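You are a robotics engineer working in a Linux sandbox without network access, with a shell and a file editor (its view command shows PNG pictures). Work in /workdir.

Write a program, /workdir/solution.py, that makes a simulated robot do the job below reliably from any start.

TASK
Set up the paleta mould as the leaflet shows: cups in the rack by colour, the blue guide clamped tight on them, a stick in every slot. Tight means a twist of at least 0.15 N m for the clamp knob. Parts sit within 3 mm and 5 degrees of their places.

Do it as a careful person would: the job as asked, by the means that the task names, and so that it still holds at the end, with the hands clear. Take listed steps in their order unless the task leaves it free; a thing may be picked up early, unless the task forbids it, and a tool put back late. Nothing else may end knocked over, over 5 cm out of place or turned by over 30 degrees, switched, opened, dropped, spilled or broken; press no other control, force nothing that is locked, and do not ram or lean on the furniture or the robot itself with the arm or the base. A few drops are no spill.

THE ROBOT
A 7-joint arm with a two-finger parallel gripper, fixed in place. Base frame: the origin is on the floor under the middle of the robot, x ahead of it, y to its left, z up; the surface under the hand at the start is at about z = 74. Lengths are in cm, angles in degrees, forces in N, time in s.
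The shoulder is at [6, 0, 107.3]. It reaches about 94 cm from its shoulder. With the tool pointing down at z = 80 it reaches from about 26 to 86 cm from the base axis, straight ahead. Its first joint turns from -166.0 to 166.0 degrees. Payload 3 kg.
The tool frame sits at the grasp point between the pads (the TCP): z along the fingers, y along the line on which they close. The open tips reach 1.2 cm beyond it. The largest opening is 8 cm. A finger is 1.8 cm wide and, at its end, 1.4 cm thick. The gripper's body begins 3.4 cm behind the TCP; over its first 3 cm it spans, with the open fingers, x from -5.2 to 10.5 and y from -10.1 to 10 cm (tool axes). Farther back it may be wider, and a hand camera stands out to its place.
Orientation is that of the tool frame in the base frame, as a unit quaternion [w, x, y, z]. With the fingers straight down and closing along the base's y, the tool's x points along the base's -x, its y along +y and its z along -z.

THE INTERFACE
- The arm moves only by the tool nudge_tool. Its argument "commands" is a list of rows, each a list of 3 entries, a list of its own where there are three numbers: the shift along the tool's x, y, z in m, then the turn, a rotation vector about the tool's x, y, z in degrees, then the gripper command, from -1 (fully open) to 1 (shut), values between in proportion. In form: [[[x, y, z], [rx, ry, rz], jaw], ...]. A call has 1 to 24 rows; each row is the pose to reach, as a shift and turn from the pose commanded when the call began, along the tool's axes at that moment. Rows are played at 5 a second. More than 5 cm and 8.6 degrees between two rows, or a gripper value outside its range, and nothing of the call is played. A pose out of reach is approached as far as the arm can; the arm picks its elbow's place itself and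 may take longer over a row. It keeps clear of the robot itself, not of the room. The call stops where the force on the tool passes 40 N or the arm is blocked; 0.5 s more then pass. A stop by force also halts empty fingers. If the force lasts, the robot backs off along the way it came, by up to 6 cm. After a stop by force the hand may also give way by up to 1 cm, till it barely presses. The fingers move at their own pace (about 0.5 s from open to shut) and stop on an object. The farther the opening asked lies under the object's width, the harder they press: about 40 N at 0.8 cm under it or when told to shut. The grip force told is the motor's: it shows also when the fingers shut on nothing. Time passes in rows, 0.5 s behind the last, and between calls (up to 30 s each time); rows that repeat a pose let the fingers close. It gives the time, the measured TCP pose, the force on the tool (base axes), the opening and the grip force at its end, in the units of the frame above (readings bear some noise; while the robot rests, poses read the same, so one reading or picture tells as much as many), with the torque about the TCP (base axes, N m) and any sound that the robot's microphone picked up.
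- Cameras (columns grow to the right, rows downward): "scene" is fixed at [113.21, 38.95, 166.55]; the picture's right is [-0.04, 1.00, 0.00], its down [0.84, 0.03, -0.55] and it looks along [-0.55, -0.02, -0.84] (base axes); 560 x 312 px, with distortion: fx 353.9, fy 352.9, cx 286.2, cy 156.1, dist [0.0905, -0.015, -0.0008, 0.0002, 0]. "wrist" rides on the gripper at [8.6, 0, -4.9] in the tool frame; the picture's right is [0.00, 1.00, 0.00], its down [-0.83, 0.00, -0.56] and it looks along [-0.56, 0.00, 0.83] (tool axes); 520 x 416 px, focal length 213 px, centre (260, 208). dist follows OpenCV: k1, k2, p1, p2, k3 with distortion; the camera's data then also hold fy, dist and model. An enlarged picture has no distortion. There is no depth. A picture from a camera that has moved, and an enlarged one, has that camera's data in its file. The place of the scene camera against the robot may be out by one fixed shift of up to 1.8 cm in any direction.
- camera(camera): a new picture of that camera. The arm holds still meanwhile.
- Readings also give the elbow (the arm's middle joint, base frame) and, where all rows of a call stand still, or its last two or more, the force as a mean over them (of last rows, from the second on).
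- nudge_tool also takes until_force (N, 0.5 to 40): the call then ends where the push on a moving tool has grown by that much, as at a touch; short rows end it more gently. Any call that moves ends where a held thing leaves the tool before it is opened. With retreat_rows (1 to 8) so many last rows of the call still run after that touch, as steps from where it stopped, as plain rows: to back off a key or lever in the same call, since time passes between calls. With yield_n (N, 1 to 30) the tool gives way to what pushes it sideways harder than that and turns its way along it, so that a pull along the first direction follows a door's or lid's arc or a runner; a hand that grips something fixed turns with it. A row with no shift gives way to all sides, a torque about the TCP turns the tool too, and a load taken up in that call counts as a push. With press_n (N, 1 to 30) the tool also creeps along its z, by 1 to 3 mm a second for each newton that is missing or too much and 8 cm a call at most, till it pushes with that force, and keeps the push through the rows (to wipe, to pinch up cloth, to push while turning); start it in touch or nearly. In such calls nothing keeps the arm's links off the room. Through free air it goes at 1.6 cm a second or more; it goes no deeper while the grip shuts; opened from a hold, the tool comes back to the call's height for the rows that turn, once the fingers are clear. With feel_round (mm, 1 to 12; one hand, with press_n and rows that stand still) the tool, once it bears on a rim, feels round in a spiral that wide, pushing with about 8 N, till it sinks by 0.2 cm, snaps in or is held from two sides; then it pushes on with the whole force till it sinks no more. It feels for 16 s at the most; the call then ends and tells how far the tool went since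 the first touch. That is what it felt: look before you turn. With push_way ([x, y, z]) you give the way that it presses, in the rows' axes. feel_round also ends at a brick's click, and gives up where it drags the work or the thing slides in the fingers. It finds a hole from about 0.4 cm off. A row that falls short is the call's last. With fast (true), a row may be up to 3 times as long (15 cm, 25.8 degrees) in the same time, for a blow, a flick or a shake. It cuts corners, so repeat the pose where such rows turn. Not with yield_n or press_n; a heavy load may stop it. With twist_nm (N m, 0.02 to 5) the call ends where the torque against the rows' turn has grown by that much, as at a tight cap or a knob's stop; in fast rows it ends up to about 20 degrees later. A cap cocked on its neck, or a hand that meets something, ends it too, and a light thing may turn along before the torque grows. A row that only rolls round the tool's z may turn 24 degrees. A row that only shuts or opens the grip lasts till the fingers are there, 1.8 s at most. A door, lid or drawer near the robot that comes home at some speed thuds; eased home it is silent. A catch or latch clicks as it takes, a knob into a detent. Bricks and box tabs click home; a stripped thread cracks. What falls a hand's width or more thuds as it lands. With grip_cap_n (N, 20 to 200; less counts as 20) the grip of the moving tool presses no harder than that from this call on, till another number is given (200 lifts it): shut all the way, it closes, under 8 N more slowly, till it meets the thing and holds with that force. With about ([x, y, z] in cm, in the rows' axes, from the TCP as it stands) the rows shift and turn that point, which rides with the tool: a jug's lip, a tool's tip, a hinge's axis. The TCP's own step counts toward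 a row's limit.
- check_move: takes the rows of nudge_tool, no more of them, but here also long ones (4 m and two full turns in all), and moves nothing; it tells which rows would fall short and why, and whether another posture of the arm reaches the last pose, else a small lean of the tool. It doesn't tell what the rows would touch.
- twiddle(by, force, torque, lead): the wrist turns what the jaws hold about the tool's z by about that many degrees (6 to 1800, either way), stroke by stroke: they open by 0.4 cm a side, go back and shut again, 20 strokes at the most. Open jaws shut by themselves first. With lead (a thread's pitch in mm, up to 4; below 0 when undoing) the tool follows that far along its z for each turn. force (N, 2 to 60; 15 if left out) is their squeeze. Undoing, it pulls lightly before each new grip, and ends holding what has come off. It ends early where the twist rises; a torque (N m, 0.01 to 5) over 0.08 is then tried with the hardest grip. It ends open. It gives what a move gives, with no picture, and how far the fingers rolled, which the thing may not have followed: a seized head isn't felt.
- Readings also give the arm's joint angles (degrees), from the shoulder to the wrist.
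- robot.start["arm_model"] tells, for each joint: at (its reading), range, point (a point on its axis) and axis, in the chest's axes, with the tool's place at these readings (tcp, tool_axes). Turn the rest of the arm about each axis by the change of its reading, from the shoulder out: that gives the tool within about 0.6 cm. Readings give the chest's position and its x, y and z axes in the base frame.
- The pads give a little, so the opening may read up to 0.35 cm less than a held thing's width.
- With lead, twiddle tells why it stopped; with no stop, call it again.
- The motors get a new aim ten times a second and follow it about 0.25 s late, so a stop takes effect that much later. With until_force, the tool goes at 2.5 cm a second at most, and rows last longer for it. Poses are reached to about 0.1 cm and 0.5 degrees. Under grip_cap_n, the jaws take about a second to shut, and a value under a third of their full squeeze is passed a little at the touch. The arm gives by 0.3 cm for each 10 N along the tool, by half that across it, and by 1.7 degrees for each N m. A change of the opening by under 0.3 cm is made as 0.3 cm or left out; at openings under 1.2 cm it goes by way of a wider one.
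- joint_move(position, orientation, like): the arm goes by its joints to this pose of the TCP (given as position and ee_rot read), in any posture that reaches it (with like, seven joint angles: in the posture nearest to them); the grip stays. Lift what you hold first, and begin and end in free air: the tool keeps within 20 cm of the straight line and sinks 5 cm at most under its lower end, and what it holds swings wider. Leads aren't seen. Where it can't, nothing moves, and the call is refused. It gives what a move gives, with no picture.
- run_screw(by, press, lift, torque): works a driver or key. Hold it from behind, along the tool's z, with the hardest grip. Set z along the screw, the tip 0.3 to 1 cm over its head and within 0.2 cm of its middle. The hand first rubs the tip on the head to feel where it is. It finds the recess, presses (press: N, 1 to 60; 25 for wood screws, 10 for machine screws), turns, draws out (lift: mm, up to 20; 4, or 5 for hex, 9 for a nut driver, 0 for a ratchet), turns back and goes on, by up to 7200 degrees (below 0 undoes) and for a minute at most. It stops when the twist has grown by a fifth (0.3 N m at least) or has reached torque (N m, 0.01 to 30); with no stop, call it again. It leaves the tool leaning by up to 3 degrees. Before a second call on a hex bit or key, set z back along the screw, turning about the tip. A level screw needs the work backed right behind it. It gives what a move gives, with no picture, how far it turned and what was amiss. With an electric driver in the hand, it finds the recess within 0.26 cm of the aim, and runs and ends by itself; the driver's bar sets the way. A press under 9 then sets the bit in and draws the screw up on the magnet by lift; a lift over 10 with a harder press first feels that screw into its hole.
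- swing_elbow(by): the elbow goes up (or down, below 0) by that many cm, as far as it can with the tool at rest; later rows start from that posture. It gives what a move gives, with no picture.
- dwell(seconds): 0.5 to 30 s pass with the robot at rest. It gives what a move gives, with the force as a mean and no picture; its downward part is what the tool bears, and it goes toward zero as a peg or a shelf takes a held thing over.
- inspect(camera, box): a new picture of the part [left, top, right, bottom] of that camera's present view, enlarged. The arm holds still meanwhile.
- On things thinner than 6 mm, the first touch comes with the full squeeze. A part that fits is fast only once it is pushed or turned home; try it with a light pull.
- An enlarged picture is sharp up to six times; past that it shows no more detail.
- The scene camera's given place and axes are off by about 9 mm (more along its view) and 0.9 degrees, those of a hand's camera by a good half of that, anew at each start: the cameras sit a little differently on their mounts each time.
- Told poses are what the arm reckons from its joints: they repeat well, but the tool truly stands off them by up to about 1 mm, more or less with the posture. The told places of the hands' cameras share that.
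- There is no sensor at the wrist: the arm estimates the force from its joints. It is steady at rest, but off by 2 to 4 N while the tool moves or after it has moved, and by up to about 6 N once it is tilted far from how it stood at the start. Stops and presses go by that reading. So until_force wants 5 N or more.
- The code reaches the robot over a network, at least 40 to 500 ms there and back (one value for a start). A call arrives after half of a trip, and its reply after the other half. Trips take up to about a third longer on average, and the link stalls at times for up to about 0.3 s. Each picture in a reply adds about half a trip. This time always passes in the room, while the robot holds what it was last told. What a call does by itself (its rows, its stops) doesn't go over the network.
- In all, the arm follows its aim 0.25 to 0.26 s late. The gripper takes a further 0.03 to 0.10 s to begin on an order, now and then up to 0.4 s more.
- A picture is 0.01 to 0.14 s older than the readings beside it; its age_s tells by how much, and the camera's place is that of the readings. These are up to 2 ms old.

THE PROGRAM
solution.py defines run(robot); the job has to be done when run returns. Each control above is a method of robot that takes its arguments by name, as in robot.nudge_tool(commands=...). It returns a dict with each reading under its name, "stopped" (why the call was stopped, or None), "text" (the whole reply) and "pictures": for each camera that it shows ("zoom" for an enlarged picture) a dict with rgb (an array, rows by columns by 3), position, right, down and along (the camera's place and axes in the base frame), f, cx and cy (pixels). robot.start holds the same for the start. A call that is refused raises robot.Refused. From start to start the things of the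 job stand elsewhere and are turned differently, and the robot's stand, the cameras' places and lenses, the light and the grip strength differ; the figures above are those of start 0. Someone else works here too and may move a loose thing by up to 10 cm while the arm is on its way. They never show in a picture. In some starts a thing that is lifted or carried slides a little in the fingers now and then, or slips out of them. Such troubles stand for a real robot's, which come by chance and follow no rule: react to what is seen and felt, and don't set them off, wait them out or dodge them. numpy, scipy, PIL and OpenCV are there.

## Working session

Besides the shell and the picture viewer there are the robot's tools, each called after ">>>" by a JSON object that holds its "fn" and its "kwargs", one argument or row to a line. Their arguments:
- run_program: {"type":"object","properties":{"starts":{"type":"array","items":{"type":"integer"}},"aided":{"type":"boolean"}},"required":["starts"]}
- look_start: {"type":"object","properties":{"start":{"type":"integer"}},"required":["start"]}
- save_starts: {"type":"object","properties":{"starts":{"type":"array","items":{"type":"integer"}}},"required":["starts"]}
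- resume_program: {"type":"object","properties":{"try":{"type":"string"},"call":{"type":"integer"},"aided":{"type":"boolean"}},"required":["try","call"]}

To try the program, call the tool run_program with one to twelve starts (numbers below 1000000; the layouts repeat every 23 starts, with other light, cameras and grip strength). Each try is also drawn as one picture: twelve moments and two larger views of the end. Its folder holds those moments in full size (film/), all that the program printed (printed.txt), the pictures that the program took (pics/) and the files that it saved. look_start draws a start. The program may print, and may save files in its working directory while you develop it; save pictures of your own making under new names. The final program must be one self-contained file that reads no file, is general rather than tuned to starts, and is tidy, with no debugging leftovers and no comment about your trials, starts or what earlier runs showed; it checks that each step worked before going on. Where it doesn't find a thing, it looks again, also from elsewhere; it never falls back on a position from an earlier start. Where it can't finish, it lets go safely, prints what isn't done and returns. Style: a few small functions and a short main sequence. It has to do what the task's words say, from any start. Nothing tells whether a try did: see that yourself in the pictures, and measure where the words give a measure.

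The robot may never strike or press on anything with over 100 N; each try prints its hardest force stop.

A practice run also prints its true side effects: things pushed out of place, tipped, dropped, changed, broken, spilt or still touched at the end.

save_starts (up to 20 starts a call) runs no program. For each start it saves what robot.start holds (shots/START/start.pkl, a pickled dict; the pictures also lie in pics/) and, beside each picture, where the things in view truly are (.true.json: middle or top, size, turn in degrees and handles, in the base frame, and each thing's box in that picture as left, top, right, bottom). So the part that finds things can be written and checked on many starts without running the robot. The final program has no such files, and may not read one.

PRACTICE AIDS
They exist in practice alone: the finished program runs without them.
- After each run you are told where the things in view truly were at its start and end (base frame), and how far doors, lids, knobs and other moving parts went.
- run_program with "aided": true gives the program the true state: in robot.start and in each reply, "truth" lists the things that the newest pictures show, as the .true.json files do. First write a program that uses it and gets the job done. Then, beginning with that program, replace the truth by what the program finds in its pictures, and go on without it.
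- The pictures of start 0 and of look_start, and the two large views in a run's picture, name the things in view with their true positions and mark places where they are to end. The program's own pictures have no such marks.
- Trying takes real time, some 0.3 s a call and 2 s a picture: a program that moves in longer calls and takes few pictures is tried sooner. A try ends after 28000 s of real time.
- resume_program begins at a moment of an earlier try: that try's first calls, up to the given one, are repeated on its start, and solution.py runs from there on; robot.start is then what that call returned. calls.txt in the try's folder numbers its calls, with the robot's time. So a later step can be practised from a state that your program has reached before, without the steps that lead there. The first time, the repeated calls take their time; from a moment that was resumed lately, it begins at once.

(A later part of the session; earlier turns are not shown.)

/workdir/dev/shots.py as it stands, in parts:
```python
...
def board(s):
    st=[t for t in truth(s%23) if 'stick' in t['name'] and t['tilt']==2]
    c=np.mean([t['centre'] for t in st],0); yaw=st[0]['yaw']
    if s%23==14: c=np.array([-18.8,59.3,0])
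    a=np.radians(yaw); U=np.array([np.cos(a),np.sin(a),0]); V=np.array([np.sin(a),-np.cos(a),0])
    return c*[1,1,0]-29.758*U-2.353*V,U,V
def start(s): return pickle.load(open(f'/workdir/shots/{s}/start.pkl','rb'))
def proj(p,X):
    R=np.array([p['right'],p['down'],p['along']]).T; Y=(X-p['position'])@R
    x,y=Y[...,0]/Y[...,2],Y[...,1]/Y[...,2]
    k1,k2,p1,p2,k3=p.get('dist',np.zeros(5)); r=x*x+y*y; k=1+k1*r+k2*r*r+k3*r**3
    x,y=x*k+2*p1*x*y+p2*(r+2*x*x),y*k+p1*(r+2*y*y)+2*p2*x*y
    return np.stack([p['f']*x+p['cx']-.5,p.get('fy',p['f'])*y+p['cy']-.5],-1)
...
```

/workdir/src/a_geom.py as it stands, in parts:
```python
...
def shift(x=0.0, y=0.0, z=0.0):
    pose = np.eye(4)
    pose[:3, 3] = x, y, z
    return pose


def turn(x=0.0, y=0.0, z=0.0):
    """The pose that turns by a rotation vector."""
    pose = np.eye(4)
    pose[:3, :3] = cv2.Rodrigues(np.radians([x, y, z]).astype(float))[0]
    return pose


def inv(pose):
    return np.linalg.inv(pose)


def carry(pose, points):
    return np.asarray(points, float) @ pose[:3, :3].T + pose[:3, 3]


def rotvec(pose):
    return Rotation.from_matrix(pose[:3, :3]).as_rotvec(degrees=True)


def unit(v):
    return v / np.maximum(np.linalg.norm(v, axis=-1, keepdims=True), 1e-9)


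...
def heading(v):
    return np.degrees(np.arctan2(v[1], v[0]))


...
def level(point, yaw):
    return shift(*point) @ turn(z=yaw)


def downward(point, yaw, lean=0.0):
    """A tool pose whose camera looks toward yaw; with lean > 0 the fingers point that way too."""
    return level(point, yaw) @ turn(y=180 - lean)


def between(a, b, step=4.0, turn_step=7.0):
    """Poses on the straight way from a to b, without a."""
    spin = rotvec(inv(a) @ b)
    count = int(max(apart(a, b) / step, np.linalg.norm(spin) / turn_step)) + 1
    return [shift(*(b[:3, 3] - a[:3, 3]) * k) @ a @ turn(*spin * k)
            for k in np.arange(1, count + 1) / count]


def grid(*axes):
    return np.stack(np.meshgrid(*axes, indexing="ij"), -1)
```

View /workdir/v/a.png

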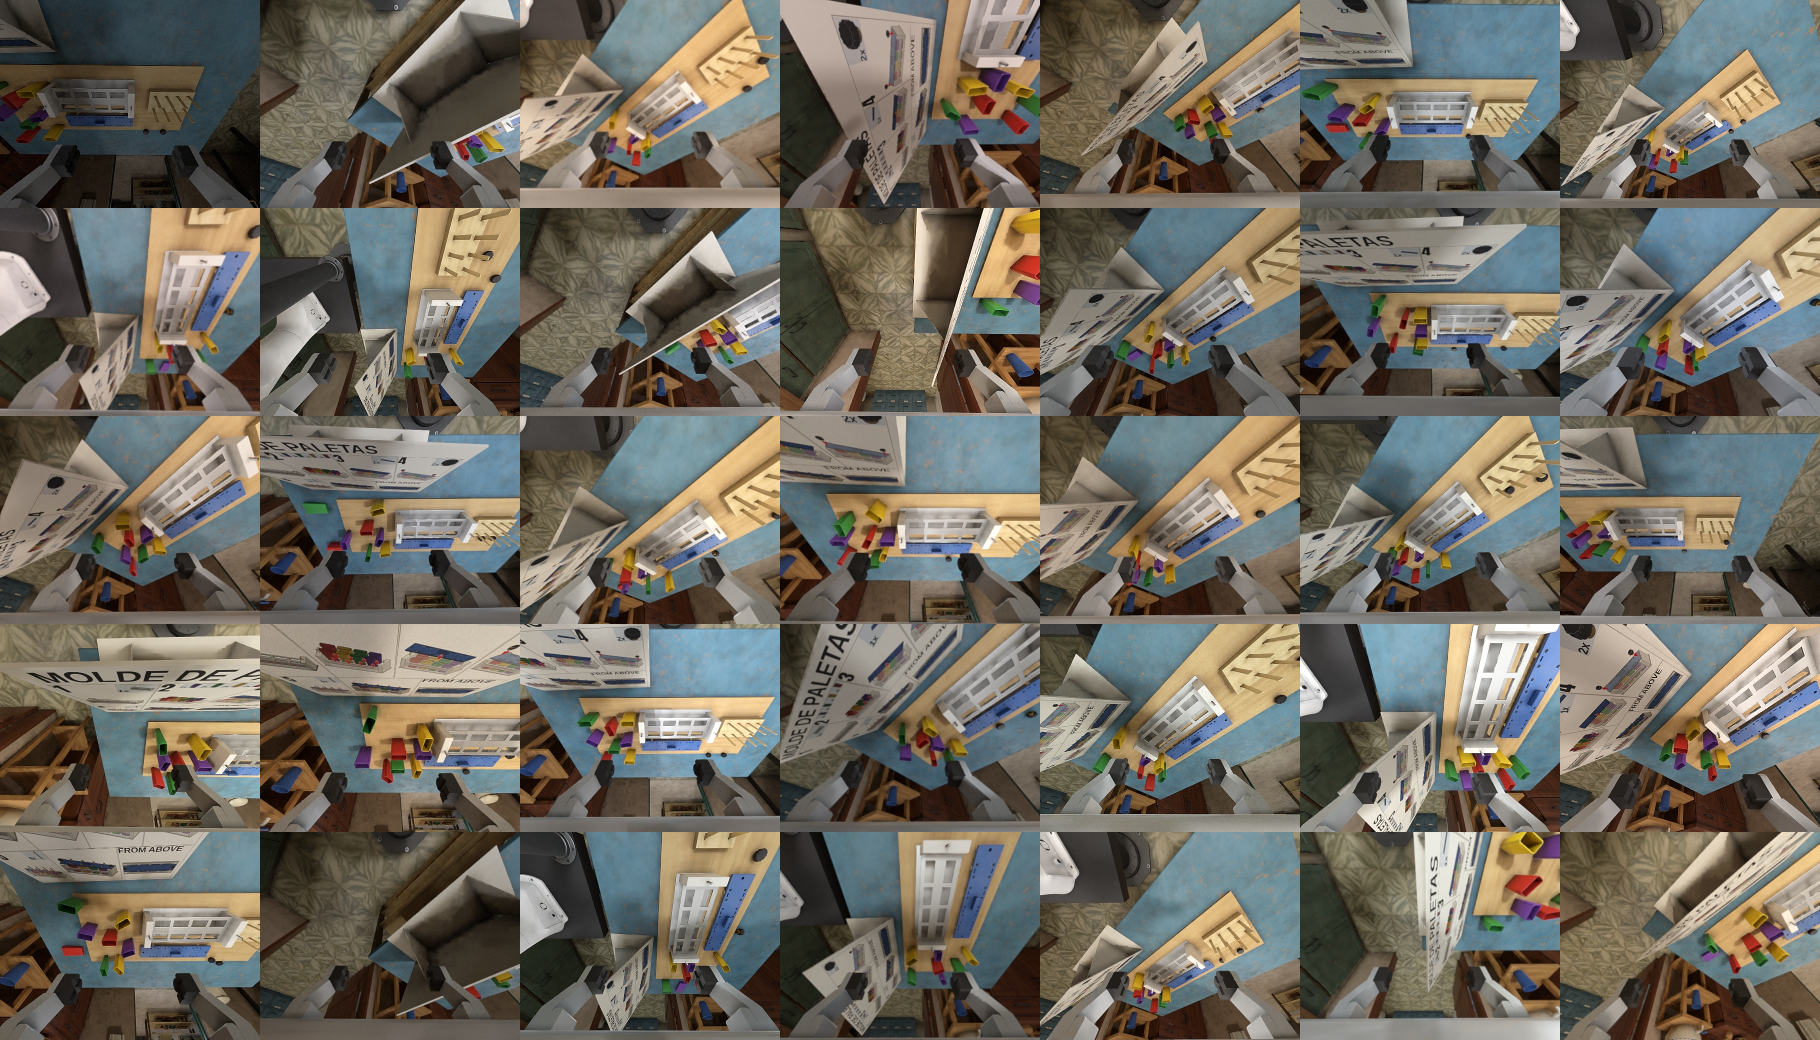

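```bash
cd /workdir; cat > src/b_parts.py <<'E'


# ---------------------------------------------------------------- what the things look like
# The rack's frame lies on the board, under the rack's middle: x toward its label, y along it.

BOARD_HEIGHT = 75.2
TABLE_DROP = 1.2
TABLE = (-32.0, -60.0, -6.0), (48.0, 60.0, -TABLE_DROP)
BOARD = (-11.0, -39.9, -TABLE_DROP), (21.8, 39.9, 0.0)
RACK_BOXES = [((-6.0, -15.4, 0), (6.0, 15.4, 0.3)), ((-5.2, -13.2, 0), (5.2, 13.2, 6.2)),
              ((-5.2, 13.1, 0), (5.2, 15.3, 9.3)), ((-5.2, -15.3, 0), (5.2, -13.1, 9.3)),
              ((-0.3, 13.9, 9), (0.3, 14.5, 11.5)), ((-0.3, -14.5, 9), (0.3, -13.9, 11.5))]
COLUMNS = (-9.3, -3.1, 3.1, 9.3)
PLACES = [(x, y) for y in COLUMNS for x in (-2.6, 2.6)]
STUDS = (-14.2, 14.2)
WINDOW_TOP, BLOCK_TOP, STUD_TOP = 6.15, 9.3, 11.5
GUIDE_THICK = 0.5
DOTS = np.array([(x, y + side, 0) for x in (-2.4, 2.4) for y in COLUMNS for side in (-1.55, 1.55)])
HOLDER = (-4.8, -8.4, 0.0), (4.8, 8.4, 3.0)
POCKETS = [(x, y) for y in (-6.3, -2.1, 2.1, 6.3) for x in (-3.0, 3.0)]
LEAFLET_WIDTH, LEAFLET_HEIGHT, LEAFLET_LEAN = 42.6, 31.6, 21.5
WOOD = np.array([190.0, 157.0, 112.0])
COLOURS = ("red", "yellow", "green", "purple")


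def outline(half_x, half_y, z=0.0, x=0.0, y=0.0):
    """The four edges of a level rectangle, each as its two ends, counter-clockwise."""
    corners = np.array([(x + a * half_x, y + b * half_y, z) for a, b in ((1, 1), (-1, 1), (-1, -1), (1, -1))])
    return np.stack([corners, np.roll(corners, -1, 0)], 1)


def ring(half_x, half_y, z, radius, count=16):
    """Points round a level rectangle with rounded corners."""
    a = (np.arange(count) + 0.5) * 2 * np.pi / count
    return np.stack([np.sign(np.cos(a)) * (half_x - radius) + radius * np.cos(a),
                     np.sign(np.sin(a)) * (half_y - radius) + radius * np.sin(a), np.full(count, z)], 1)


def box(pose, low, high):
    """An obstacle: the pose of its middle and its half sizes."""
    low, high = np.array(low, float), np.array(high, float)
    return pose @ shift(*(low + high) / 2), (high - low) / 2


RACK_EDGES = np.concatenate([outline(1.25, 2.54, WINDOW_TOP, x, y) for x, y in PLACES]
                            + [outline(5.2, 1.08, BLOCK_TOP, 0, y) for y in STUDS])
BOARD_EDGES = outline(16.4, 39.9, 0, 5.4)
GUIDE_EDGES = outline(3.4, 15.25)
HOLDER_EDGES = outline(4.8, 8.4, 3.0)
LEAFLET_FACE = turn(y=-LEAFLET_LEAN) @ shift(z=LEAFLET_HEIGHT / 2) @ turn(y=90)
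LEAFLET_EDGES = carry(LEAFLET_FACE, outline(LEAFLET_HEIGHT / 2, LEAFLET_WIDTH / 2))
E
cat > src/c_arm.py <<'E'


# ---------------------------------------------------------------- the arm's shape and reach

def hand_balls(opening):
    """Balls (x, y, z, radius) in the tool's frame that stand for fingers, body, camera and mount."""
    balls = []
    for side in (-1, 1):
        pad = opening / 2
        balls += [(x, side * (pad + y), z, 0.4) for x in (-0.5, 0.5) for y in (0.4, 1.0) for z in (0.8, 0.2, -0.4)]
        balls += [(x, side * (pad + y), z, 0.55) for x in (-0.45, 0.45) for y, z in ((1.4, -1.3), (2.0, -2.3), (2.1, -3.1))]
    balls += [(x, y, -4.3, 0.95) for x in (-1.15, 1.15) for y in np.linspace(-9.1, 9.1, 15)]
    balls += [(0, y, z, 2.6) for y in np.linspace(-7.6, 7.6, 7) for z in (-6.3, -9.0)]
    balls += [(x, y, z, 0.6) for x in (-4.75, -3.5) for y in (-1.05, 0, 1.05) for z in (-5.2, -8.0)]
    balls += [(9.3, 0, -6.3, 1.85), (6.8, 0, -7.8, 1.0), (5.0, 0, -8.7, 1.0)]
    balls += [(0, 0, -13.0, 4.7), (0, -6.0, -13.0, 3.6), (0, 8.5, -12.0, 2.2)]
    return np.array(balls)


def distance_to(boxes, points):
    """The signed distance of each point to the nearest box."""
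    nearest = np.full(points.shape[:-1], 99.0)
    for pose, half in boxes:
        out = np.abs((points - pose[:3, 3]) @ pose[:3, :3]) - half
        nearest = np.minimum(nearest, np.linalg.norm(np.maximum(out, 0), axis=-1) + np.minimum(out.max(-1), 0))
    return nearest


def clearance(boxes, poses, balls):
    """For each pose, the least gap between the balls that ride on it and the boxes."""
    poses = np.asarray(poses)
    points = balls[:, :3] @ poses[:, :3, :3].transpose(0, 2, 1) + poses[:, None, :3, 3]
    return (distance_to(boxes, points) - balls[:, 3]).min(1)


class Linkage:
    """Forward and inverse kinematics for many postures at once."""

    def __init__(self, start):
        model = start["arm_model"]
        chest = shift(*start["chest position"])
        chest[:3, :3] = np.transpose(start["chest axes"])
        self.points = carry(chest, model["point"])
        self.axes = unit(np.array(model["axis"]) @ chest[:3, :3].T)
        self.at, self.range = np.array(model["at"]), np.array(model["range"])
        self.tool = shift(*carry(chest, model["tcp"]))
        self.tool[:3, :3] = Rotation.from_matrix(chest[:3, :3] @ np.transpose(model["tool_axes"])).as_matrix()
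        self.shoulder = self.points[1]
        p, a = self.points, self.axes
        forearm = [(22, 0, 5.8), (18, 4.5, 4.8), (13, 7.5, 3.4), (8, 8.5, 3.4), (12, 3, 4.0), (0, 7.5, 5.0), (0, 4, 5.2)]
        self.balls = {
            2: [(*p[2] - d * a[2], 5.8) for d in (1, 7, 13, 19)] + [(*p[3] + d * a[3], 5.5) for d in (-6, -2, 2, 6)],
            3: [(*p[4] - d * a[4], 5.8) for d in (28, 33)],
            4: [(*p[4] - d * a[4] + side * a[5], radius) for d, side, radius in forearm],
            5: [(*p[4], 4.9), (*(p[4] + p[6] - 10.7 * a[6]) / 2, 4.9)] + [(*p[6] - d * a[6], 4.6) for d in (7, 11, 15)]}

    def frames(self, joints):
        """How each link has moved since the start, for rows of joint angles."""
        moved, frames = np.eye(4), []
        for i in range(7):
            spin = Rotation.from_rotvec(np.outer(joints[:, i] - self.at[i], self.axes[i]), degrees=True).as_matrix()
            step = np.tile(np.eye(4), (len(joints), 1, 1))
            step[:, :3, :3], step[:, :3, 3] = spin, self.points[i] - spin @ self.points[i]
            moved = moved @ step
            frames.append(moved)
        return frames

    def poses(self, joints):
        return self.frames(joints)[6] @ self.tool

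    def solve(self, poses):
        """The elbow-up joint angles for each tool pose, and whether they reach it."""
        poses = np.asarray(poses)
        bearing = np.degrees(np.arctan2(*(poses[:, :3, 3] - self.shoulder).T[1::-1]))
        joints = np.tile([0.0, 30, 0, 95, 0, 55, 0], (len(poses), 1))
        joints[:, 0] = bearing
        joints[:, 6] = bearing - np.degrees(np.arctan2(-poses[:, 0, 1], poses[:, 1, 1]))
        free = [0, 1, 3, 4, 5, 6]
        for damping in np.geomspace(8, 0.02, 22):
            frames = self.frames(joints)
            now = frames[6] @ self.tool
            spin = Rotation.from_matrix(poses[:, :3, :3] @ now[:, :3, :3].transpose(0, 2, 1)).as_rotvec()
            miss = np.concatenate([poses[:, :3, 3] - now[:, :3, 3], 20 * spin], 1)
            axes = np.stack([frames[i][:, :3, :3] @ self.axes[i] for i in free], 1)
            pivots = np.stack([frames[i][:, :3, :3] @ self.points[i] + frames[i][:, :3, 3] for i in free], 1)
            rates = np.concatenate([np.cross(axes, now[:, None, :3, 3] - pivots), 20 * axes], 2)
            step = np.linalg.solve(rates @ rates.transpose(0, 2, 1) + damping ** 2 * np.eye(6), rates @ miss[..., None])
            joints[:, free] += np.clip(np.degrees(step[..., 0]), -25, 25)
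            joints[:, 3] = np.maximum(joints[:, 3], 31)
        joints[:, 6] = (joints[:, 6] - self.range[6].mean() + 180) % 360 + self.range[6].mean() - 180
        spare = np.array([8, 3, 0, 12, 60, 12, 14])
        inside = (joints > self.range[:, 0] + spare) & (joints < self.range[:, 1] - spare)
        return joints, (np.linalg.norm(miss, axis=1) < 0.05) & inside.all(1)

    def clearance(self, boxes, joints):
        frames = self.frames(joints)
        return np.min([clearance(boxes, frames[i], np.array(balls)) for i, balls in self.balls.items()], 0)


# ---------------------------------------------------------------- moving and looking

class Arm:
    """The robot, in absolute poses, with its corrected cameras."""

    def __init__(self, robot):
        self.robot = robot
        self.linkage = Linkage(robot.start)
        self.opening = 8.0
        self.mounts = []
        self.skew = {"wrist": np.eye(4), "scene": np.eye(4)}
        self.gain = {"wrist": np.ones(3), "scene": np.ones(3)}
        self.note(robot.start)
        self.steady(robot.start["pictures"]["wrist"])

    def note(self, reply):
        w, x, y, z = reply["ee_rot"]
        self.pose = shift(*reply["position"])
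        self.pose[:3, :3] = Rotation.from_quat([x, y, z, w]).as_matrix()
        self.joints, self.width = np.array(reply["joint angles"]), reply["width"]
        self.steadied = False
        return reply

    def steady(self, picture):
        """Takes the tool's pose from the hand camera's place, which is told with less noise."""
        camera = camera_pose(picture)
        if not self.steadied:
            self.mounts.append(inv(self.pose) @ camera)
        mount = np.mean(self.mounts, 0)
        mount[:3, :3] = Rotation.from_matrix(mount[:3, :3]).as_matrix()
        self.pose, self.steadied = camera @ inv(mount), True

    def follow(self, poses, **options):
        """Moves through the poses; gives the reason for a stop, or None."""
        for first in range(0, len(poses), 24):
            steps = [inv(self.pose) @ pose for pose in poses[first:first + 24]]
            rows = [[(step[:3, 3] / 100).tolist(), rotvec(step).tolist(), 1 - self.opening / 4] for step in steps]
            reply = self.note(self.robot.nudge_tool(commands=rows, **options))
            if reply["stopped"]:
                return reply["stopped"]
        return None

    def line(self, pose, step=3.0, **options):
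        return self.follow(between(self.pose, pose, step) + [pose], **options)

    def rise(self, height, step=3.0):
        return self.line(shift(z=height) @ self.pose, step)

    def jaws(self, opening, **options):
        self.opening = float(np.clip(opening, 0, 8))
        self.follow([self.pose] * 3, **options)

    def raise_elbow(self):
        if abs(self.joints[2]) > 8:
            self.note(self.robot.swing_elbow(by=15))

    def look(self, camera="wrist"):
        picture = self.robot.camera(camera=camera)["pictures"][camera]
        if camera == "wrist":
            self.steady(picture)
        return View(self, camera, picture)

    def zoom(self, view, points, margin=8):
        """An enlarged picture of the points, or the view itself where that gains nothing."""
        size = np.array(view.rgb.shape[1::-1])
        pixels = view.project(np.reshape(points, (-1, 3)))
        low, high = np.clip(pixels.min(0) - margin, 0, size), np.clip(pixels.max(0) + margin, 0, size)
        if (high - low).min() < 4 or ((high - low) / size).max() > 0.85:
            return view
        half = np.maximum((high - low) / 2, size / 12)
        middle = np.clip((low + high) / 2, half, size - half)
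        frame = [int(v) for v in (*middle - half, *middle + half)]
        return View(self, view.camera, self.robot.inspect(camera=view.camera, box=frame)["pictures"]["zoom"])
E
cat > src/d_see.py <<'E'


# ---------------------------------------------------------------- pictures

def camera_pose(picture):
    pose = shift(*picture["position"])
    pose[:3, :3] = Rotation.from_matrix(np.transpose([picture[k] for k in ("right", "down", "along")])).as_matrix()
    return pose


class View:
    """One picture with its camera."""

    def __init__(self, arm, camera, picture):
        self.arm, self.camera, self.rgb = arm, camera, picture["rgb"]
        self.told, self.tool, self.width = camera_pose(picture), arm.pose, arm.width
        self.focal = np.array([picture["f"], picture.get("fy", picture["f"])])
        self.centre = np.array([picture["cx"], picture["cy"]]) - 0.5
        self.dist = picture.get("dist")
        self.tints = {}

    @property
    def pose(self):
        return self.told @ self.arm.skew[self.camera]

    def project(self, points):
        local = carry(inv(self.pose), points)
        flat = np.clip(local[..., :2] / np.maximum(local[..., 2:], 1e-3), -9, 9)
        if self.dist is not None:
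            k1, k2, p1, p2, k3 = self.dist
            x, y = flat[..., 0], flat[..., 1]
            r = np.minimum(x * x + y * y, 1.5)
            flat = flat * (1 + r * (k1 + r * (k2 + r * k3)))[..., None] + np.stack(
                [2 * p1 * x * y + p2 * (r + 2 * x * x), p1 * (r + 2 * y * y) + 2 * p2 * x * y], -1)
        return flat * self.focal + self.centre

    def scale(self, points):
        """Pixels to the cm at the points."""
        return self.focal[0] / np.linalg.norm(points - self.pose[:3, 3], axis=-1)

    def sees(self, points):
        """Which points lie in the picture and are not hidden by the hand that carries the camera."""
        pixels = self.project(points)
        seen = ((pixels > 2) & (pixels < np.array(self.rgb.shape[1::-1]) - 3)).all(-1)
        if self.camera == "wrist":
            eye, local = carry(inv(self.tool), self.pose[:3, 3]), carry(inv(self.tool), points)
            for x in (1.0, 0.0, -1.0):
                share = (x - eye[0]) / np.minimum(local[..., 0] - eye[0], -1e-3)
                hit = eye + share[..., None] * (local - eye)
                aside = np.abs(hit[..., 1]) - self.width / 2
                finger = (aside > -0.1) & (aside < 1.6 + 0.5 * np.maximum(-hit[..., 2], 0)) & (hit[..., 2] < 1.35)
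                seen &= ~((share < 1) & (finger | (hit[..., 2] < -2.9)))
        return seen

    def sample(self, image, points):
        return pick(image, self.project(points))

    def tint(self, name):
        """A map of how much each pixel looks like the named material; 0.5 is the border."""
        if name not in self.tints:
            self.tints[name] = tint(self.rgb * self.arm.gain[self.camera], name).astype(np.float32)
        return self.tints[name]


def pick(image, pixels):
    """The image's values at pixels of any array shape."""
    flat = np.float32(pixels).reshape(-1, 2)
    padded = np.concatenate([flat, np.zeros((-len(flat) % 256, 2), np.float32)]).reshape(-1, 256, 2)
    values = cv2.remap(image, padded, None, cv2.INTER_LINEAR, borderMode=cv2.BORDER_REPLICATE)
    return values.reshape(-1, *image.shape[2:])[:len(flat)].reshape(*pixels.shape[:-1], *image.shape[2:])


def tint(rgb, name):
    rgb = cv2.GaussianBlur(np.float32(rgb), (0, 0), 0.7)
    r, g, b = np.moveaxis(rgb, -1, 0)
    top = rgb.max(-1) + 6

    def ramp(value, low, high):
        return np.clip((value - low) / (high - low), 0, 1)

    if name == "any":
        return np.sqrt(rgb / 255)
    if name == "warm":
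        return (r - b) / (r + b + 6)
    if name == "red":
        return ramp((r - np.maximum(g, b)) / top, 0.3, 0.6)
    if name == "yellow":
        return ramp((np.minimum(g, 1.6 * r - g) - b) / top, 0.36, 0.6)
    if name == "green":
        return ramp((g - np.maximum(r, b)) / top, 0.03, 0.27)
    if name == "purple":
        return ramp((np.minimum(r, b) - g) / top, 0.02, 0.22)
    if name == "blue":
        return ramp((b - g) / top, 0.08, 0.28) * ramp((g - r) / top, -0.08, 0.0)
    raise ValueError(name)


def balance(view, rack):
    """Sets the camera's colour gains so that the board's wood has its usual colour."""
    points = carry(rack, grid(np.arange(-10, 21.0), np.arange(-38, 39.0), [0.0]).reshape(-1, 3))
    colours = view.sample(np.float32(view.rgb), points[view.sees(points)])
    warm = (colours[:, 0] - colours[:, 2]) / (colours[:, 0] + colours[:, 2] + 6)
    colours = colours[(warm > np.percentile(warm, 45)) & (warm < np.percentile(warm, 85))]
    view.arm.gain[view.camera] = WOOD / np.median(colours[colours[:, 1] >= np.median(colours[:, 1])], 0)
    view.tints = {}


# ---------------------------------------------------------------- fitting edges

def along(edges, spacing):
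    """Points spread along the edges, and the way each edge runs."""
    counts = np.round(np.linalg.norm(edges[:, 1] - edges[:, 0], axis=1) / spacing + 0.3).astype(int)
    which = np.repeat(np.arange(len(edges)), counts)
    share = (np.arange(len(which)) - np.repeat(np.cumsum(counts) - counts, counts) + 0.5) / counts[which]
    ways = edges[which, 1] - edges[which, 0]
    return edges[which, 0] + ways * share[:, None], unit(ways)


def silhouette(view, pose, corners):
    """The edges that bound a convex body in the picture; the body lies to their left."""
    hull = corners[cv2.convexHull(np.float32(view.project(carry(pose, corners))), clockwise=True, returnPoints=False)[:, 0]]
    return np.stack([hull, np.roll(hull, -1, 0)], 1)


def snap(view, pose, edges, material, reach):
    """Searches across the edges, up to reach cm, for where the picture shows them."""
    points, ways = along(edges, max(0.2, np.linalg.norm(edges[:, 1] - edges[:, 0], axis=1).sum() / 300))
    seen = view.sees(carry(pose, points))
    points, ways = points[seen], ways[seen]
    if len(points) < 4:
        return None
    pixels, scale = view.project(carry(pose, points)), view.scale(carry(pose, points))
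    run = unit(view.project(carry(pose, points + 0.02 * ways)) - pixels)
    normal = np.stack([-run[:, 1], run[:, 0]], 1)
    span = np.maximum(reach * scale, 2.5)
    offsets = span[:, None] * np.linspace(-1, 1, 25)
    spots = pixels[:, None] + offsets[..., None] * normal[:, None]
    gap = np.maximum(span / 10, 0.8)[:, None, None] * normal[:, None]
    image = view.tint(material)
    step = sum(pick(image, spots + k * run[:, None] - gap) - pick(image, spots + k * run[:, None] + gap) for k in (-1.5, 0, 1.5)) / 3
    step = 3 * np.linalg.norm(step, axis=-1) if step.ndim == 3 else np.maximum(step, 0)
    best = np.clip((step * (1 - 0.5 * np.linspace(-1, 1, 25) ** 2)).argmax(1), 1, 23)
    rows = np.arange(len(best))
    before, peak, after = step[rows, best - 1], step[rows, best], step[rows, best + 1]
    nudge = np.clip((after - before) / np.maximum(4 * peak - 2 * (before + after), 1e-4), -1, 1)
    found = pixels + (offsets[rows, best] + nudge * span / 12)[:, None] * normal
    return points, found, normal, np.clip(peak / 0.25, 0, 1), 1 / np.maximum(scale * reach / 5, 0.6)


def fit(views, pose, shape, spread, reaches, about=np.eye(4)):
    """Moves a pose till the shape's edges meet the pictures' edges.

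    shape(view, pose) lists (edges, material); spread holds the expected errors of the three shifts
    and turns, in the frame `about` of the thing, with 0 for those that stay. Gives the pose and the
    share of the edges that was found.
    """
    spread = np.array(spread, float)
    free, values, base, back = spread > 0, np.zeros(np.count_nonzero(spread)), pose @ about, inv(about)

    def posed(values):
        full = np.zeros(6)
        full[free] = values * spread[free]
        return base @ shift(*full[:3]) @ turn(*full[3:]) @ back

    def misses(values):
        moved = posed(values)
        return np.concatenate([((view.project(carry(moved, points)) - found) * normal).sum(1) * sharpness
                               for view, (points, found, normal, _, sharpness) in matches])

    share = 0.0
    for reach in reaches:
        matches = [(view, snap(view, pose, edges, material, reach)) for view in views for edges, material in shape(view, pose)]
        matches = [(view, match) for view, match in matches if match]
        if not matches:
            return pose, 0.0
        strength = np.concatenate([match[3] for _, match in matches])
        miss = misses(values)
        slope = np.stack([misses(values + 1e-3 * row) - miss for row in np.eye(len(values))], 1) / 1e-3
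        step = np.zeros(len(values))
        for softness in (4, 2, 1.5, 1, 1):
            weight = strength / (1 + ((miss + slope @ step) / softness) ** 2) ** 2
            step = -np.linalg.solve((slope.T * weight) @ slope + 4 * np.eye(len(values)), (slope.T * weight) @ miss + 4 * values)
        values = values + step
        pose, share = posed(values), np.mean(strength * (np.abs(miss + slope @ step) < 1.5))
    return pose, share


def fixed(edges, material="any"):
    return lambda view, pose: [(edges, material)]
E
cat > src/e_survey.py <<'E'


# ---------------------------------------------------------------- the board and what is fixed on it

def overhead(view, material, pose, half, cell):
    """A material's map as seen from above on the plane of pose; rows run along x."""
    axis = np.arange(-half, half + cell / 2, cell)
    points = carry(pose, grid(axis, axis, [0.0])[:, :, 0])
    return view.sample(view.tint(material), points), view.sees(points)


def best_match(picture, pattern, cell, yaws):
    """The level pose, from the picture's middle, at which the pattern fits best, and how well."""
    size, best = len(picture), (-1.0, None)
    for yaw in yaws:
        turned = cv2.warpAffine(picture, cv2.getRotationMatrix2D(((size - 1) / 2,) * 2, -yaw, 1), (size, size),
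                                borderMode=cv2.BORDER_REPLICATE)
        _, score, _, corner = cv2.minMaxLoc(cv2.matchTemplate(turned, np.float32(pattern), cv2.TM_CCOEFF_NORMED))
        if score > best[0]:
            best = score, turn(z=yaw) @ shift(*(np.array(corner[::-1]) + np.array(pattern.shape) / 2 - size / 2) * cell)
    return best[1], best[0]


def find_board(view):
    """The rack's frame, roughly: a warm board with a pale rack and a blue guide on a cool table."""
    x, y = np.moveaxis(grid(np.arange(-28, 28.1), np.arange(-48, 48.1)), -1, 0)
    pattern = np.where((np.abs(x - 5.4) < 16.4) & (np.abs(y) < 39.9), 1.0, -0.6)
    pattern[(np.abs(x) < 6.5) & (np.abs(y) < 16)] = 0.1
    pattern[(np.abs(x - 14) < 3.4) & (np.abs(y) < 15.2)] = -0.8
    plane = shift(z=BOARD_HEIGHT)
    warm, seen = overhead(view, "warm", plane, 130, 1.0)
    pose, score = best_match(np.where(seen, warm, np.median(warm[seen])), pattern, 1.0, np.arange(0, 360, 3))
    return plane @ pose if score > 0.5 else None


def find_leaflet(view, rack):
    """The leaflet's foot: where a pale panel that faces the board stands out most from what is round it."""
    points, ways = along(LEAFLET_EDGES, 2.5)
    outward = np.cross(ways, LEAFLET_FACE[:3, 2])
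    spots = grid(np.arange(-30, -8, 0.7), np.arange(-42, 42, 0.7), [-TABLE_DROP]).reshape(-1, 1, 3)
    pale, best = view.tint("any").min(-1) + view.tint("any")[..., 0], (-9, None)
    for yaw in np.arange(-16, 17, 2):
        inner, outer = (carry(rack, spots + carry(turn(z=yaw), points + side * outward)) for side in (-0.7, 0.7))
        score = (np.clip(view.sample(pale, inner) - view.sample(pale, outer), -0.15, 0.25) * view.sees(outer)).mean(1)
        if score.max() > best[0]:
            best = score.max(), rack @ level(spots[score.argmax(), 0], yaw)
    return best[1] if best[0] > 0.05 else None


def find_dots(view, pose, reach):
    """The pixel of each of the guide's dark dots near where pose puts it; NaN where there is none."""
    patch = grid(*[np.arange(-reach - 0.6, reach + 0.61, 0.04)] * 2, [0.0])[:, :, 0]
    middle, found = len(patch) // 2, np.full((len(DOTS), 2), np.nan)
    for i, dot in enumerate(DOTS):
        values = view.sample(view.tint("any")[..., 2].copy(), carry(pose, dot + patch)) ** 2
        ground = np.percentile(values, 75)
        dark = np.clip((ground - values) / max(ground - np.percentile(values, 3), 1e-3), 0, 1)
        count, labels, stats, centres = cv2.connectedComponentsWithStats(np.uint8(dark > 0.5))
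        round_ones = [k for k in range(1, count) if 170 < stats[k, 4] < 420 and 14 < stats[k, 2:4].min() and stats[k, 2:4].max() < 26]
        if round_ones and values.min() < 0.8 * ground:
            k = min(round_ones, key=lambda k: np.linalg.norm(centres[k] - middle))
            weight = np.clip(dark * 1.6 - 0.3, 0, 1) * cv2.dilate(np.uint8(labels == k), np.ones((5, 5)))
            spot = carry(pose, dot + (patch * weight[..., None]).sum((0, 1)) / weight.sum())
            if view.sees(spot + 0.4 * np.array([X, -X, Y, -Y])).all():
                found[i] = view.project(spot)
    return found


def spot_guide(view, near, half=26):
    """The guide's pose, roughly, on the plane of near."""
    x, y = np.moveaxis(grid(np.arange(-5, 5.1, 0.25), np.arange(-17, 17.1, 0.25)), -1, 0)
    blue, seen = overhead(view, "blue", near, half, 0.25)
    pose, score = best_match(blue * seen, (np.abs(x) < 3.4) & (np.abs(y) < 15.25), 0.25, np.arange(-90, 90, 1.5))
    return near @ pose if score > 0.55 else None


def calibrate(arm, views, guesses):
    """Finds how the hand camera truly sits, and the guide's pose, from views of the guide's dots."""
    dots = [find_dots(view, guess, 0.7) for view, guess in zip(views, guesses)]
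    if sum(np.isfinite(found[:, 0]).sum() >= 8 for found in dots) < 3:
        return None

    def misses(values):
        arm.skew["wrist"] = shift(*values[:3]) @ turn(*values[3:6])
        points = carry(guesses[0] @ shift(*values[6:9]) @ turn(z=values[9]), DOTS)
        return np.concatenate([np.nan_to_num((view.project(points) - found) / view.scale(points)[:, None] / 0.02).ravel()
                               for view, found in zip(views, dots)] + [values[:6] / 0.6, values[8:9] / 0.1])

    values = least_squares(misses, np.zeros(10)).x
    values = least_squares(misses, values, loss="soft_l1").x
    left = np.abs(misses(values))
    return guesses[0] @ shift(*values[6:9]) @ turn(z=values[9]) if np.median(left[left > 0]) < 2 else None
E
cat > dev/lib.py <<'E'
import glob, pickle, json, sys, numpy as np, cv2
np.set_printoptions(suppress=True,linewidth=170,precision=2)
for f in sorted(glob.glob('/workdir/src/[a-y]_*.py')): exec(compile(open(f).read(),f,'exec'))
sys.path.insert(0,'/workdir/dev')
import shots
class Still:
    def __init__(s,n): s.start=shots.start(n)
def true_rack(n):
    o,U,V=shots.board(n); return level(o+[0,0,75.2],heading(V))
def draw(im,view,pose,edges,c=(255,0,255),k=1):
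    for e in (view.project(carry(pose,edges))+.5)*k-.5:
        if np.abs(e).max()<5000: cv2.line(im,tuple((e[0]*16).astype(int)),tuple((e[1]*16).astype(int)),c,1,cv2.LINE_AA,4)
def big(view,k=1): return cv2.resize(view.rgb,None,fx=k,fy=k,interpolation=cv2.INTER_CUBIC if k>=1 else cv2.INTER_AREA)
def save(ims,cols,name='a'):
    h=max(i.shape[0] for i in ims); w=max(i.shape[1] for i in ims)
    ims=[np.pad(i,((0,h-i.shape[0]),(0,w-i.shape[1]),(0,0))) for i in ims]
    while len(ims)%cols: ims.append(np.zeros_like(ims[0]))
    cv2.imwrite(f'/workdir/v/{name}.png',np.vstack([np.hstack(ims[i:i+cols]) for i in range(0,len(ims),cols)])[...,::-1])
def pz(P): return np.r_[P[:3,3],rotvec(P)].round(2)
E
cat > dev/t2.py <<'E'
from lib import *
import time
ims=[]
for n in range(43):
    r=Still(n); arm=Arm(r); v=View(arm,'scene',r.start['pictures']['scene']); t=time.time()
    rack=find_board(v); T=true_rack(n); balance(v,rack)
    rack2,sh=fit([v],rack,fixed(BOARD_EDGES,'warm'),(3,3,0,0,0,3),(3,1.5,.8))
    leaf=find_leaflet(v,rack2); l2,s2=fit([v],leaf,fixed(LEAFLET_EDGES),(1,1,0,0,0,2),(1,.6))
    g=spot_guide(v,rack2@shift(14,0,2))
    print(n,pz(inv(T)@rack2)[[0,1,5]],round(sh,2),'leaf',pz(inv(rack2)@l2)[[0,1,5]],round(s2,2),'g',None if g is None else pz(inv(rack2)@g)[[0,1,5]],round(time.time()-t,1))
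    if n<12:
        im=big(v,1); draw(im,v,rack2,BOARD_EDGES); draw(im,v,l2,LEAFLET_EDGES); ims.append(im[:,:500])
save(ims,4)
r=Still(15); arm=Arm(r); L=arm.linkage
import time; t=time.time(); P=[downward((60,30,100),0),downward((60,30,100),90),downward((96,10,82),5,40),downward((95.5,10,82),5,40),downward((60,30,100),-90,40),downward((60,30,100),0,45),downward((40,0,76),90,50)]
q,ok=L.solve(P); print(q,ok,time.time()-t); t=time.time(); L.solve(P*500); print(time.time()-t)
E
cd dev; python3 t2.py
```

```text
0 [ 1.15 -1.3   0.31] 0.43 leaf [-16.28 -27.63   3.74] 0.52 g [  1.49 -10.49  28.5 ] 1.4
1 [ 0.76  3.53 -0.34] 0.44 leaf [-14.93 -33.02  -2.17] 0.66 g [ 32.61  -4.08 -31.5 ] 1.4
2 [ 1.57  0.04 -0.47] 0.61 leaf [-16.06 -28.01   0.79] 0.38 g [ -1.41   7.03 -33.  ] 1.4
3 [-0.98 -0.32  0.61] 0.6 leaf [-13.9  -34.21   3.17] 0.38 g [  0.8    6.01 -22.5 ] 1.3
4 [-1.44  1.64 -0.25] 0.42 leaf [-15.48 -19.59   2.15] 0.41 g [13.5  0.5  0. ] 1.3
5 [ 1.89 -1.24 -1.3 ] 0.63 leaf [-14.82 -32.22   0.5 ] 0.5 g [-0.02  5.76 -9.  ] 1.3
6 [ 1.09  0.67 -0.68] 0.43 leaf [-14.04 -29.14  -0.45] 0.6 g [13.75  0.25  0.  ] 1.2
7 [ 0.96 -1.05 -0.16] 0.45 leaf [-17.03 -31.18   3.73] 0.48 g [-3.75  4.33  3.  ] 1.3
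8 [ 0.47 -2.54 -0.01] 0.61 leaf [-13.71 -19.92   7.39] 0.41 g [  1.41   9.32 -12.  ] 1.3
9 [-0.39 -1.45 -0.62] 0.37 leaf [-16.63 -26.93  -1.79] 0.46 g [  5.5  -17.22  55.5 ] 1.3
10 [-0.26 -1.75  0.27] 0.6 leaf [-13.2  -26.64   3.68] 0.26 g [  3.43   8.45 -13.5 ] 1.4
11 [ 1.13 -0.13  0.86] 0.39 leaf [-14.84 -29.95   1.59] 0.39 g [  1.19   6.28 -15.  ] 1.2
12 [-1.42  0.22 -1.95] 0.37 leaf [-14.85 -27.69   1.56] 0.46 g [14.5  -0.25 -0.  ] 1.2
13 [1.15 1.71 0.14] 0.65 leaf [-14.17 -21.59   0.92] 0.4 g [  0.9   10.84 -22.5 ] 1.3
14 [ 11.83   4.4  179.59] 0.5 leaf [-29.49   6.24 -13.87] 0.27 g [ 13.27   6.83 -27.  ] 1.2
15 [-0.53 -0.72  0.08] 0.43 leaf [-15.87 -26.9    1.74] 0.38 g [ -1.26  11.36 -46.5 ] 1.2
16 [ 3.14 -1.45 -0.93] 0.58 leaf [-16.66 -24.26   4.7 ] 0.49 g [ -0.7  -11.44  49.5 ] 1.2
17 [1.38 2.85 0.86] 0.4 leaf [-12.71 -32.48   2.27] 0.41 g [ 1.09  5.43 12.  ] 1.2
18 [-0.24 -1.86  0.6 ] 0.37 leaf [-15.03 -25.97  -1.84] 0.4 g [13.75  0.5  -0.  ] 1.2
19 [ 2.3   0.75 -0.18] 0.39 leaf [-13.54 -26.59   1.77] 0.38 g [ -0.67 -12.78  13.5 ] 1.3
20 [0.4  0.84 0.37] 0.63 leaf [-15.25 -28.6   -0.97] 0.62 g [13.75 -0.5   0.  ] 1.4
21 [-0.14  0.17  0.11] 0.65 leaf [-13.85 -32.22  -1.39] 0.5 g [  0.97   9.65 -19.5 ] 1.2
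22 [-0.03  1.3   0.21] 0.47 leaf [-15.01 -25.86  -2.12] 0.63 g [13.36 22.29 72.  ] 1.2
23 [-0.37  0.23 -0.53] 0.42 leaf [-15.67 -27.9    4.37] 0.37 g [  7.85 -21.1  -87.  ] 1.3
24 [ 3.87 -2.26 -0.57] 0.61 leaf [-14.08 -34.26  -2.32] 0.61 g [-5.96 -8.63  6.  ] 1.3
25 [ 2.87 -1.62  0.51] 0.53 leaf [-16.57 -27.39  -0.08] 0.69 g [  4.71  19.35 -49.5 ] 1.4
26 [-1.61 -2.28  0.08] 0.46 leaf [-14.37 -33.54   0.88] 0.77 g [ -0.39   8.81 -19.5 ] 1.4
27 [ 1.78 -0.94 -1.44] 0.64 leaf [-14.23 -20.57   0.72] 0.62 g [  5.69  19.16 -55.5 ] 1.4
28 [ 2.23 -0.95 -0.34] 0.55 leaf [-16.15 -32.3    5.55] 0.37 g [  4.04 -13.07  19.5 ] 1.3
29 [ 1.05 -1.09 -0.39] 0.58 leaf [-12.89 -29.29  -0.47] 0.4 g [  1.71  10.98 -19.5 ] 1.3
30 [ 0.65 -0.46 -0.57] 0.41 leaf [-15.08 -31.99   1.7 ] 0.38 g [-5.05  8.   -1.5 ] 1.3
31 [ 1.3   2.06 -0.46] 0.36 leaf [-14.16 -22.58   2.46] 0.36 g [  3.02  12.79 -28.5 ] 1.2
32 [-0.02 -0.14 -0.33] 0.57 leaf [-15.69 -25.87  -4.49] 0.43 g [13.75  0.25 -0.  ] 1.3
33 [-1.01 -1.15  0.93] 0.47 leaf [-13.34 -26.59   1.4 ] 0.71 g [  4.23  16.01 -37.5 ] 1.4
34 [ 1.07 -1.43  0.49] 0.53 leaf [-15.4  -30.26   1.4 ] 0.54 g [  4.8   17.72 -40.5 ] 1.4
35 [-0.84  0.79 -1.16] 0.38 leaf [-15.   -27.06   1.78] 0.4 g [14.    0.25 -0.  ] 1.3
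36 [1.34 1.05 0.15] 0.45 leaf [-14.26 -20.58   1.55] 0.37 g [ 30.63  -4.48 -28.5 ] 1.3
37 [1.37 1.86 0.08] 0.58 leaf [-14.73 -30.06  -3.79] 0.4 g [  0.93  13.53 -22.5 ] 1.3
38 [ 2.45 -1.67 -0.22] 0.62 leaf [-14.16 -27.52   2.2 ] 0.55 g [ 0.42  5.36 16.5 ] 1.4
39 [ 1.88  0.84 -1.08] 0.54 leaf [-15.67 -24.1   -0.26] 0.68 g [-2.72 -0.3  10.5 ] 1.3
40 [-1.56  0.99 -0.62] 0.38 leaf [-14.41 -28.97  -0.46] 0.76 g [ 0.56 -7.24 25.5 ] 1.3
41 [-0.27  1.05  0.63] 0.48 leaf [-14.75 -25.86  -0.34] 0.4 g [  0.98   9.72 -22.5 ] 1.3
42 [-0.74 -1.48 -0.18] 0.37 leaf [-14.87 -26.74   1.69] 0.41 g [ -2.43 -12.94  13.5 ] 1.2
[[  29.05   15.82    0.    108.33   -0.     55.86   29.06]
 [  29.05   15.83    0.    108.32   -0.     55.86  -60.94]
 [   6.35   85.16    0.     31.     -2.1    23.95    2.95]
 [   6.35   81.46    0.     37.83   -2.45   20.74    3.32]
 [  38.77   31.25    0.     85.74  -30.08   90.63 -224.01]
 [  27.79    8.65    0.    126.62  -80.8    19.51  100.69]
 [ -17.57   24.04    0.    147.73   66.28   52.91 -170.14]] [ True  True False  True False  True  True] 0.007222175598144531
0.24732208251953125
```

```bash
cd /workdir; python3 - <<'E'
s=open('src/e_survey.py').read()
s=s.replace('''    size, best = len(picture), (-1.0, None)
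''','''    size, best = len(picture), (-1.0, None)
    pattern = np.float32(pattern - pattern.mean())
''')
s=s.replace("cv2.matchTemplate(turned, np.float32(pattern), cv2.TM_CCOEFF_NORMED))","cv2.matchTemplate(turned, pattern, cv2.TM_CCORR) / (pattern ** 2).sum())")
s=s.replace('''    pattern = np.where((np.abs(x - 5.4) < 16.4) & (np.abs(y) < 39.9), 1.0, -0.6)
    pattern[(np.abs(x) < 6.5) & (np.abs(y) < 16)] = 0.1
    pattern[(np.abs(x - 14) < 3.4) & (np.abs(y) < 15.2)] = -0.8
''','''    pattern = np.where((np.abs(x) < 16.4) & (np.abs(y) < 39.9), np.where(np.abs(y) < 16, 0.5, 1.0), 0.0)
''').replace("np.arange(-28, 28.1), np.arange(-48, 48.1)","np.arange(-24, 24.1), np.arange(-48, 48.1)")
s=s.replace('''    pose, score = best_match(np.where(seen, warm, np.median(warm[seen])), pattern, 1.0, np.arange(0, 360, 3))
    return plane @ pose if score > 0.5 else None
''','''    pose, score = best_match(np.where(seen, np.clip(warm, -0.1, 0.25), 0.03), pattern, 1.0, np.arange(0, 180, 3))
    if score < 0.12:
        return None
    middle = plane @ pose
    balance(view, middle @ shift(-5.4))
    guide = spot_guide(view, middle @ shift(z=2))
    if guide is None:
        return None
    rack = middle @ turn(z=0 if (inv(middle) @ guide)[0, 3] > 0 else 180) @ shift(-5.4)
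    return fit([view], rack, fixed(BOARD_EDGES, "warm"), (3, 3, 0, 0, 0, 3), (3, 1.5, 0.8))[0]
''').replace("np.where(seen, np.clip(warm, -0.1, 0.25), 0.03)","np.where(seen, np.clip(warm, -0.1, 0.25), np.float32(0.03))")
s=s.replace("return near @ pose if score > 0.55 else None","return near @ pose if score > 0.15 else None")
s=s.replace("a warm board with a pale rack and a blue guide on a cool table.","a warm board on a cool table, with the blue guide on the label's side.")
open('src/e_survey.py','w').write(s)
s=open('src/d_see.py').read()
s=s.replace('return ramp((b - g) / top, 0.08, 0.28) * ramp((g - r) / top, -0.08, 0.0)','return ramp((b - g) / top, 0.06, 0.22) * ramp((g - r) / top, -0.12, -0.04) * ramp((2 * g - r - b) / top, 0.0, -0.08)')
open('src/d_see.py','w').write(s)
E
cat > dev/t2.py <<'E'
from lib import *
import time
ims=[]
bm=best_match; sc=[]
def best_match(*a):
    r=bm(*a); sc.append(round(r[1],2)); return r
for n in range(43):
    r=Still(n); arm=Arm(r); v=View(arm,'scene',r.start['pictures']['scene']); sc.clear()
    rack=find_board(v); T=true_rack(n)
    if rack is None: print(n,'NONE',sc); continue
    leaf=find_leaflet(v,rack); l2,s2=fit([v],leaf,fixed(LEAFLET_EDGES),(1,1,0,0,0,2),(1,.6))
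    g=spot_guide(v,rack@shift(14,0,2))
    e=pz(inv(T)@rack)[[0,1,5]]; ge=pz(inv(rack@shift(14))@g)[[0,1,5]]
    print(n,sc[:2],'BAD' if abs(e).max()>4 or abs(ge).max()>1.5 else '',end='; ')
    if n in (0,5,8,10,12,14,15,22,28,31,35,9):
        im=big(v,1); draw(im,v,rack,BOARD_EDGES); draw(im,v,l2,LEAFLET_EDGES); ims.append(im[:,:480])
save(ims,4)
E
cd dev; python3 t2.py
```

```text
0 [] ; 1 [] ; 2 [] ; 3 [] ; 4 [] ; 5 [] ; 6 [] ; 7 [] ; 8 [] ; 9 [] ; 10 [] ; 11 [] ; 12 [] BAD; 13 [] ; 14 [] BAD; 15 [] ; 16 [] ; 17 [] BAD; 18 [] ; 19 [] ; 20 [] ; 21 [] ; 22 [] ; 23 [] ; 24 [] ; 25 [] ; 26 [] ; 27 [] ; 28 [] ; 29 [] ; 30 [] ; 31 [] ; 32 [] ; 33 [] ; 34 [] ; 35 [] ; 36 [] ; 37 [] ; 38 [] ; 39 [] ; 40 [] ; 41 [] ; 42 [] ; 
```

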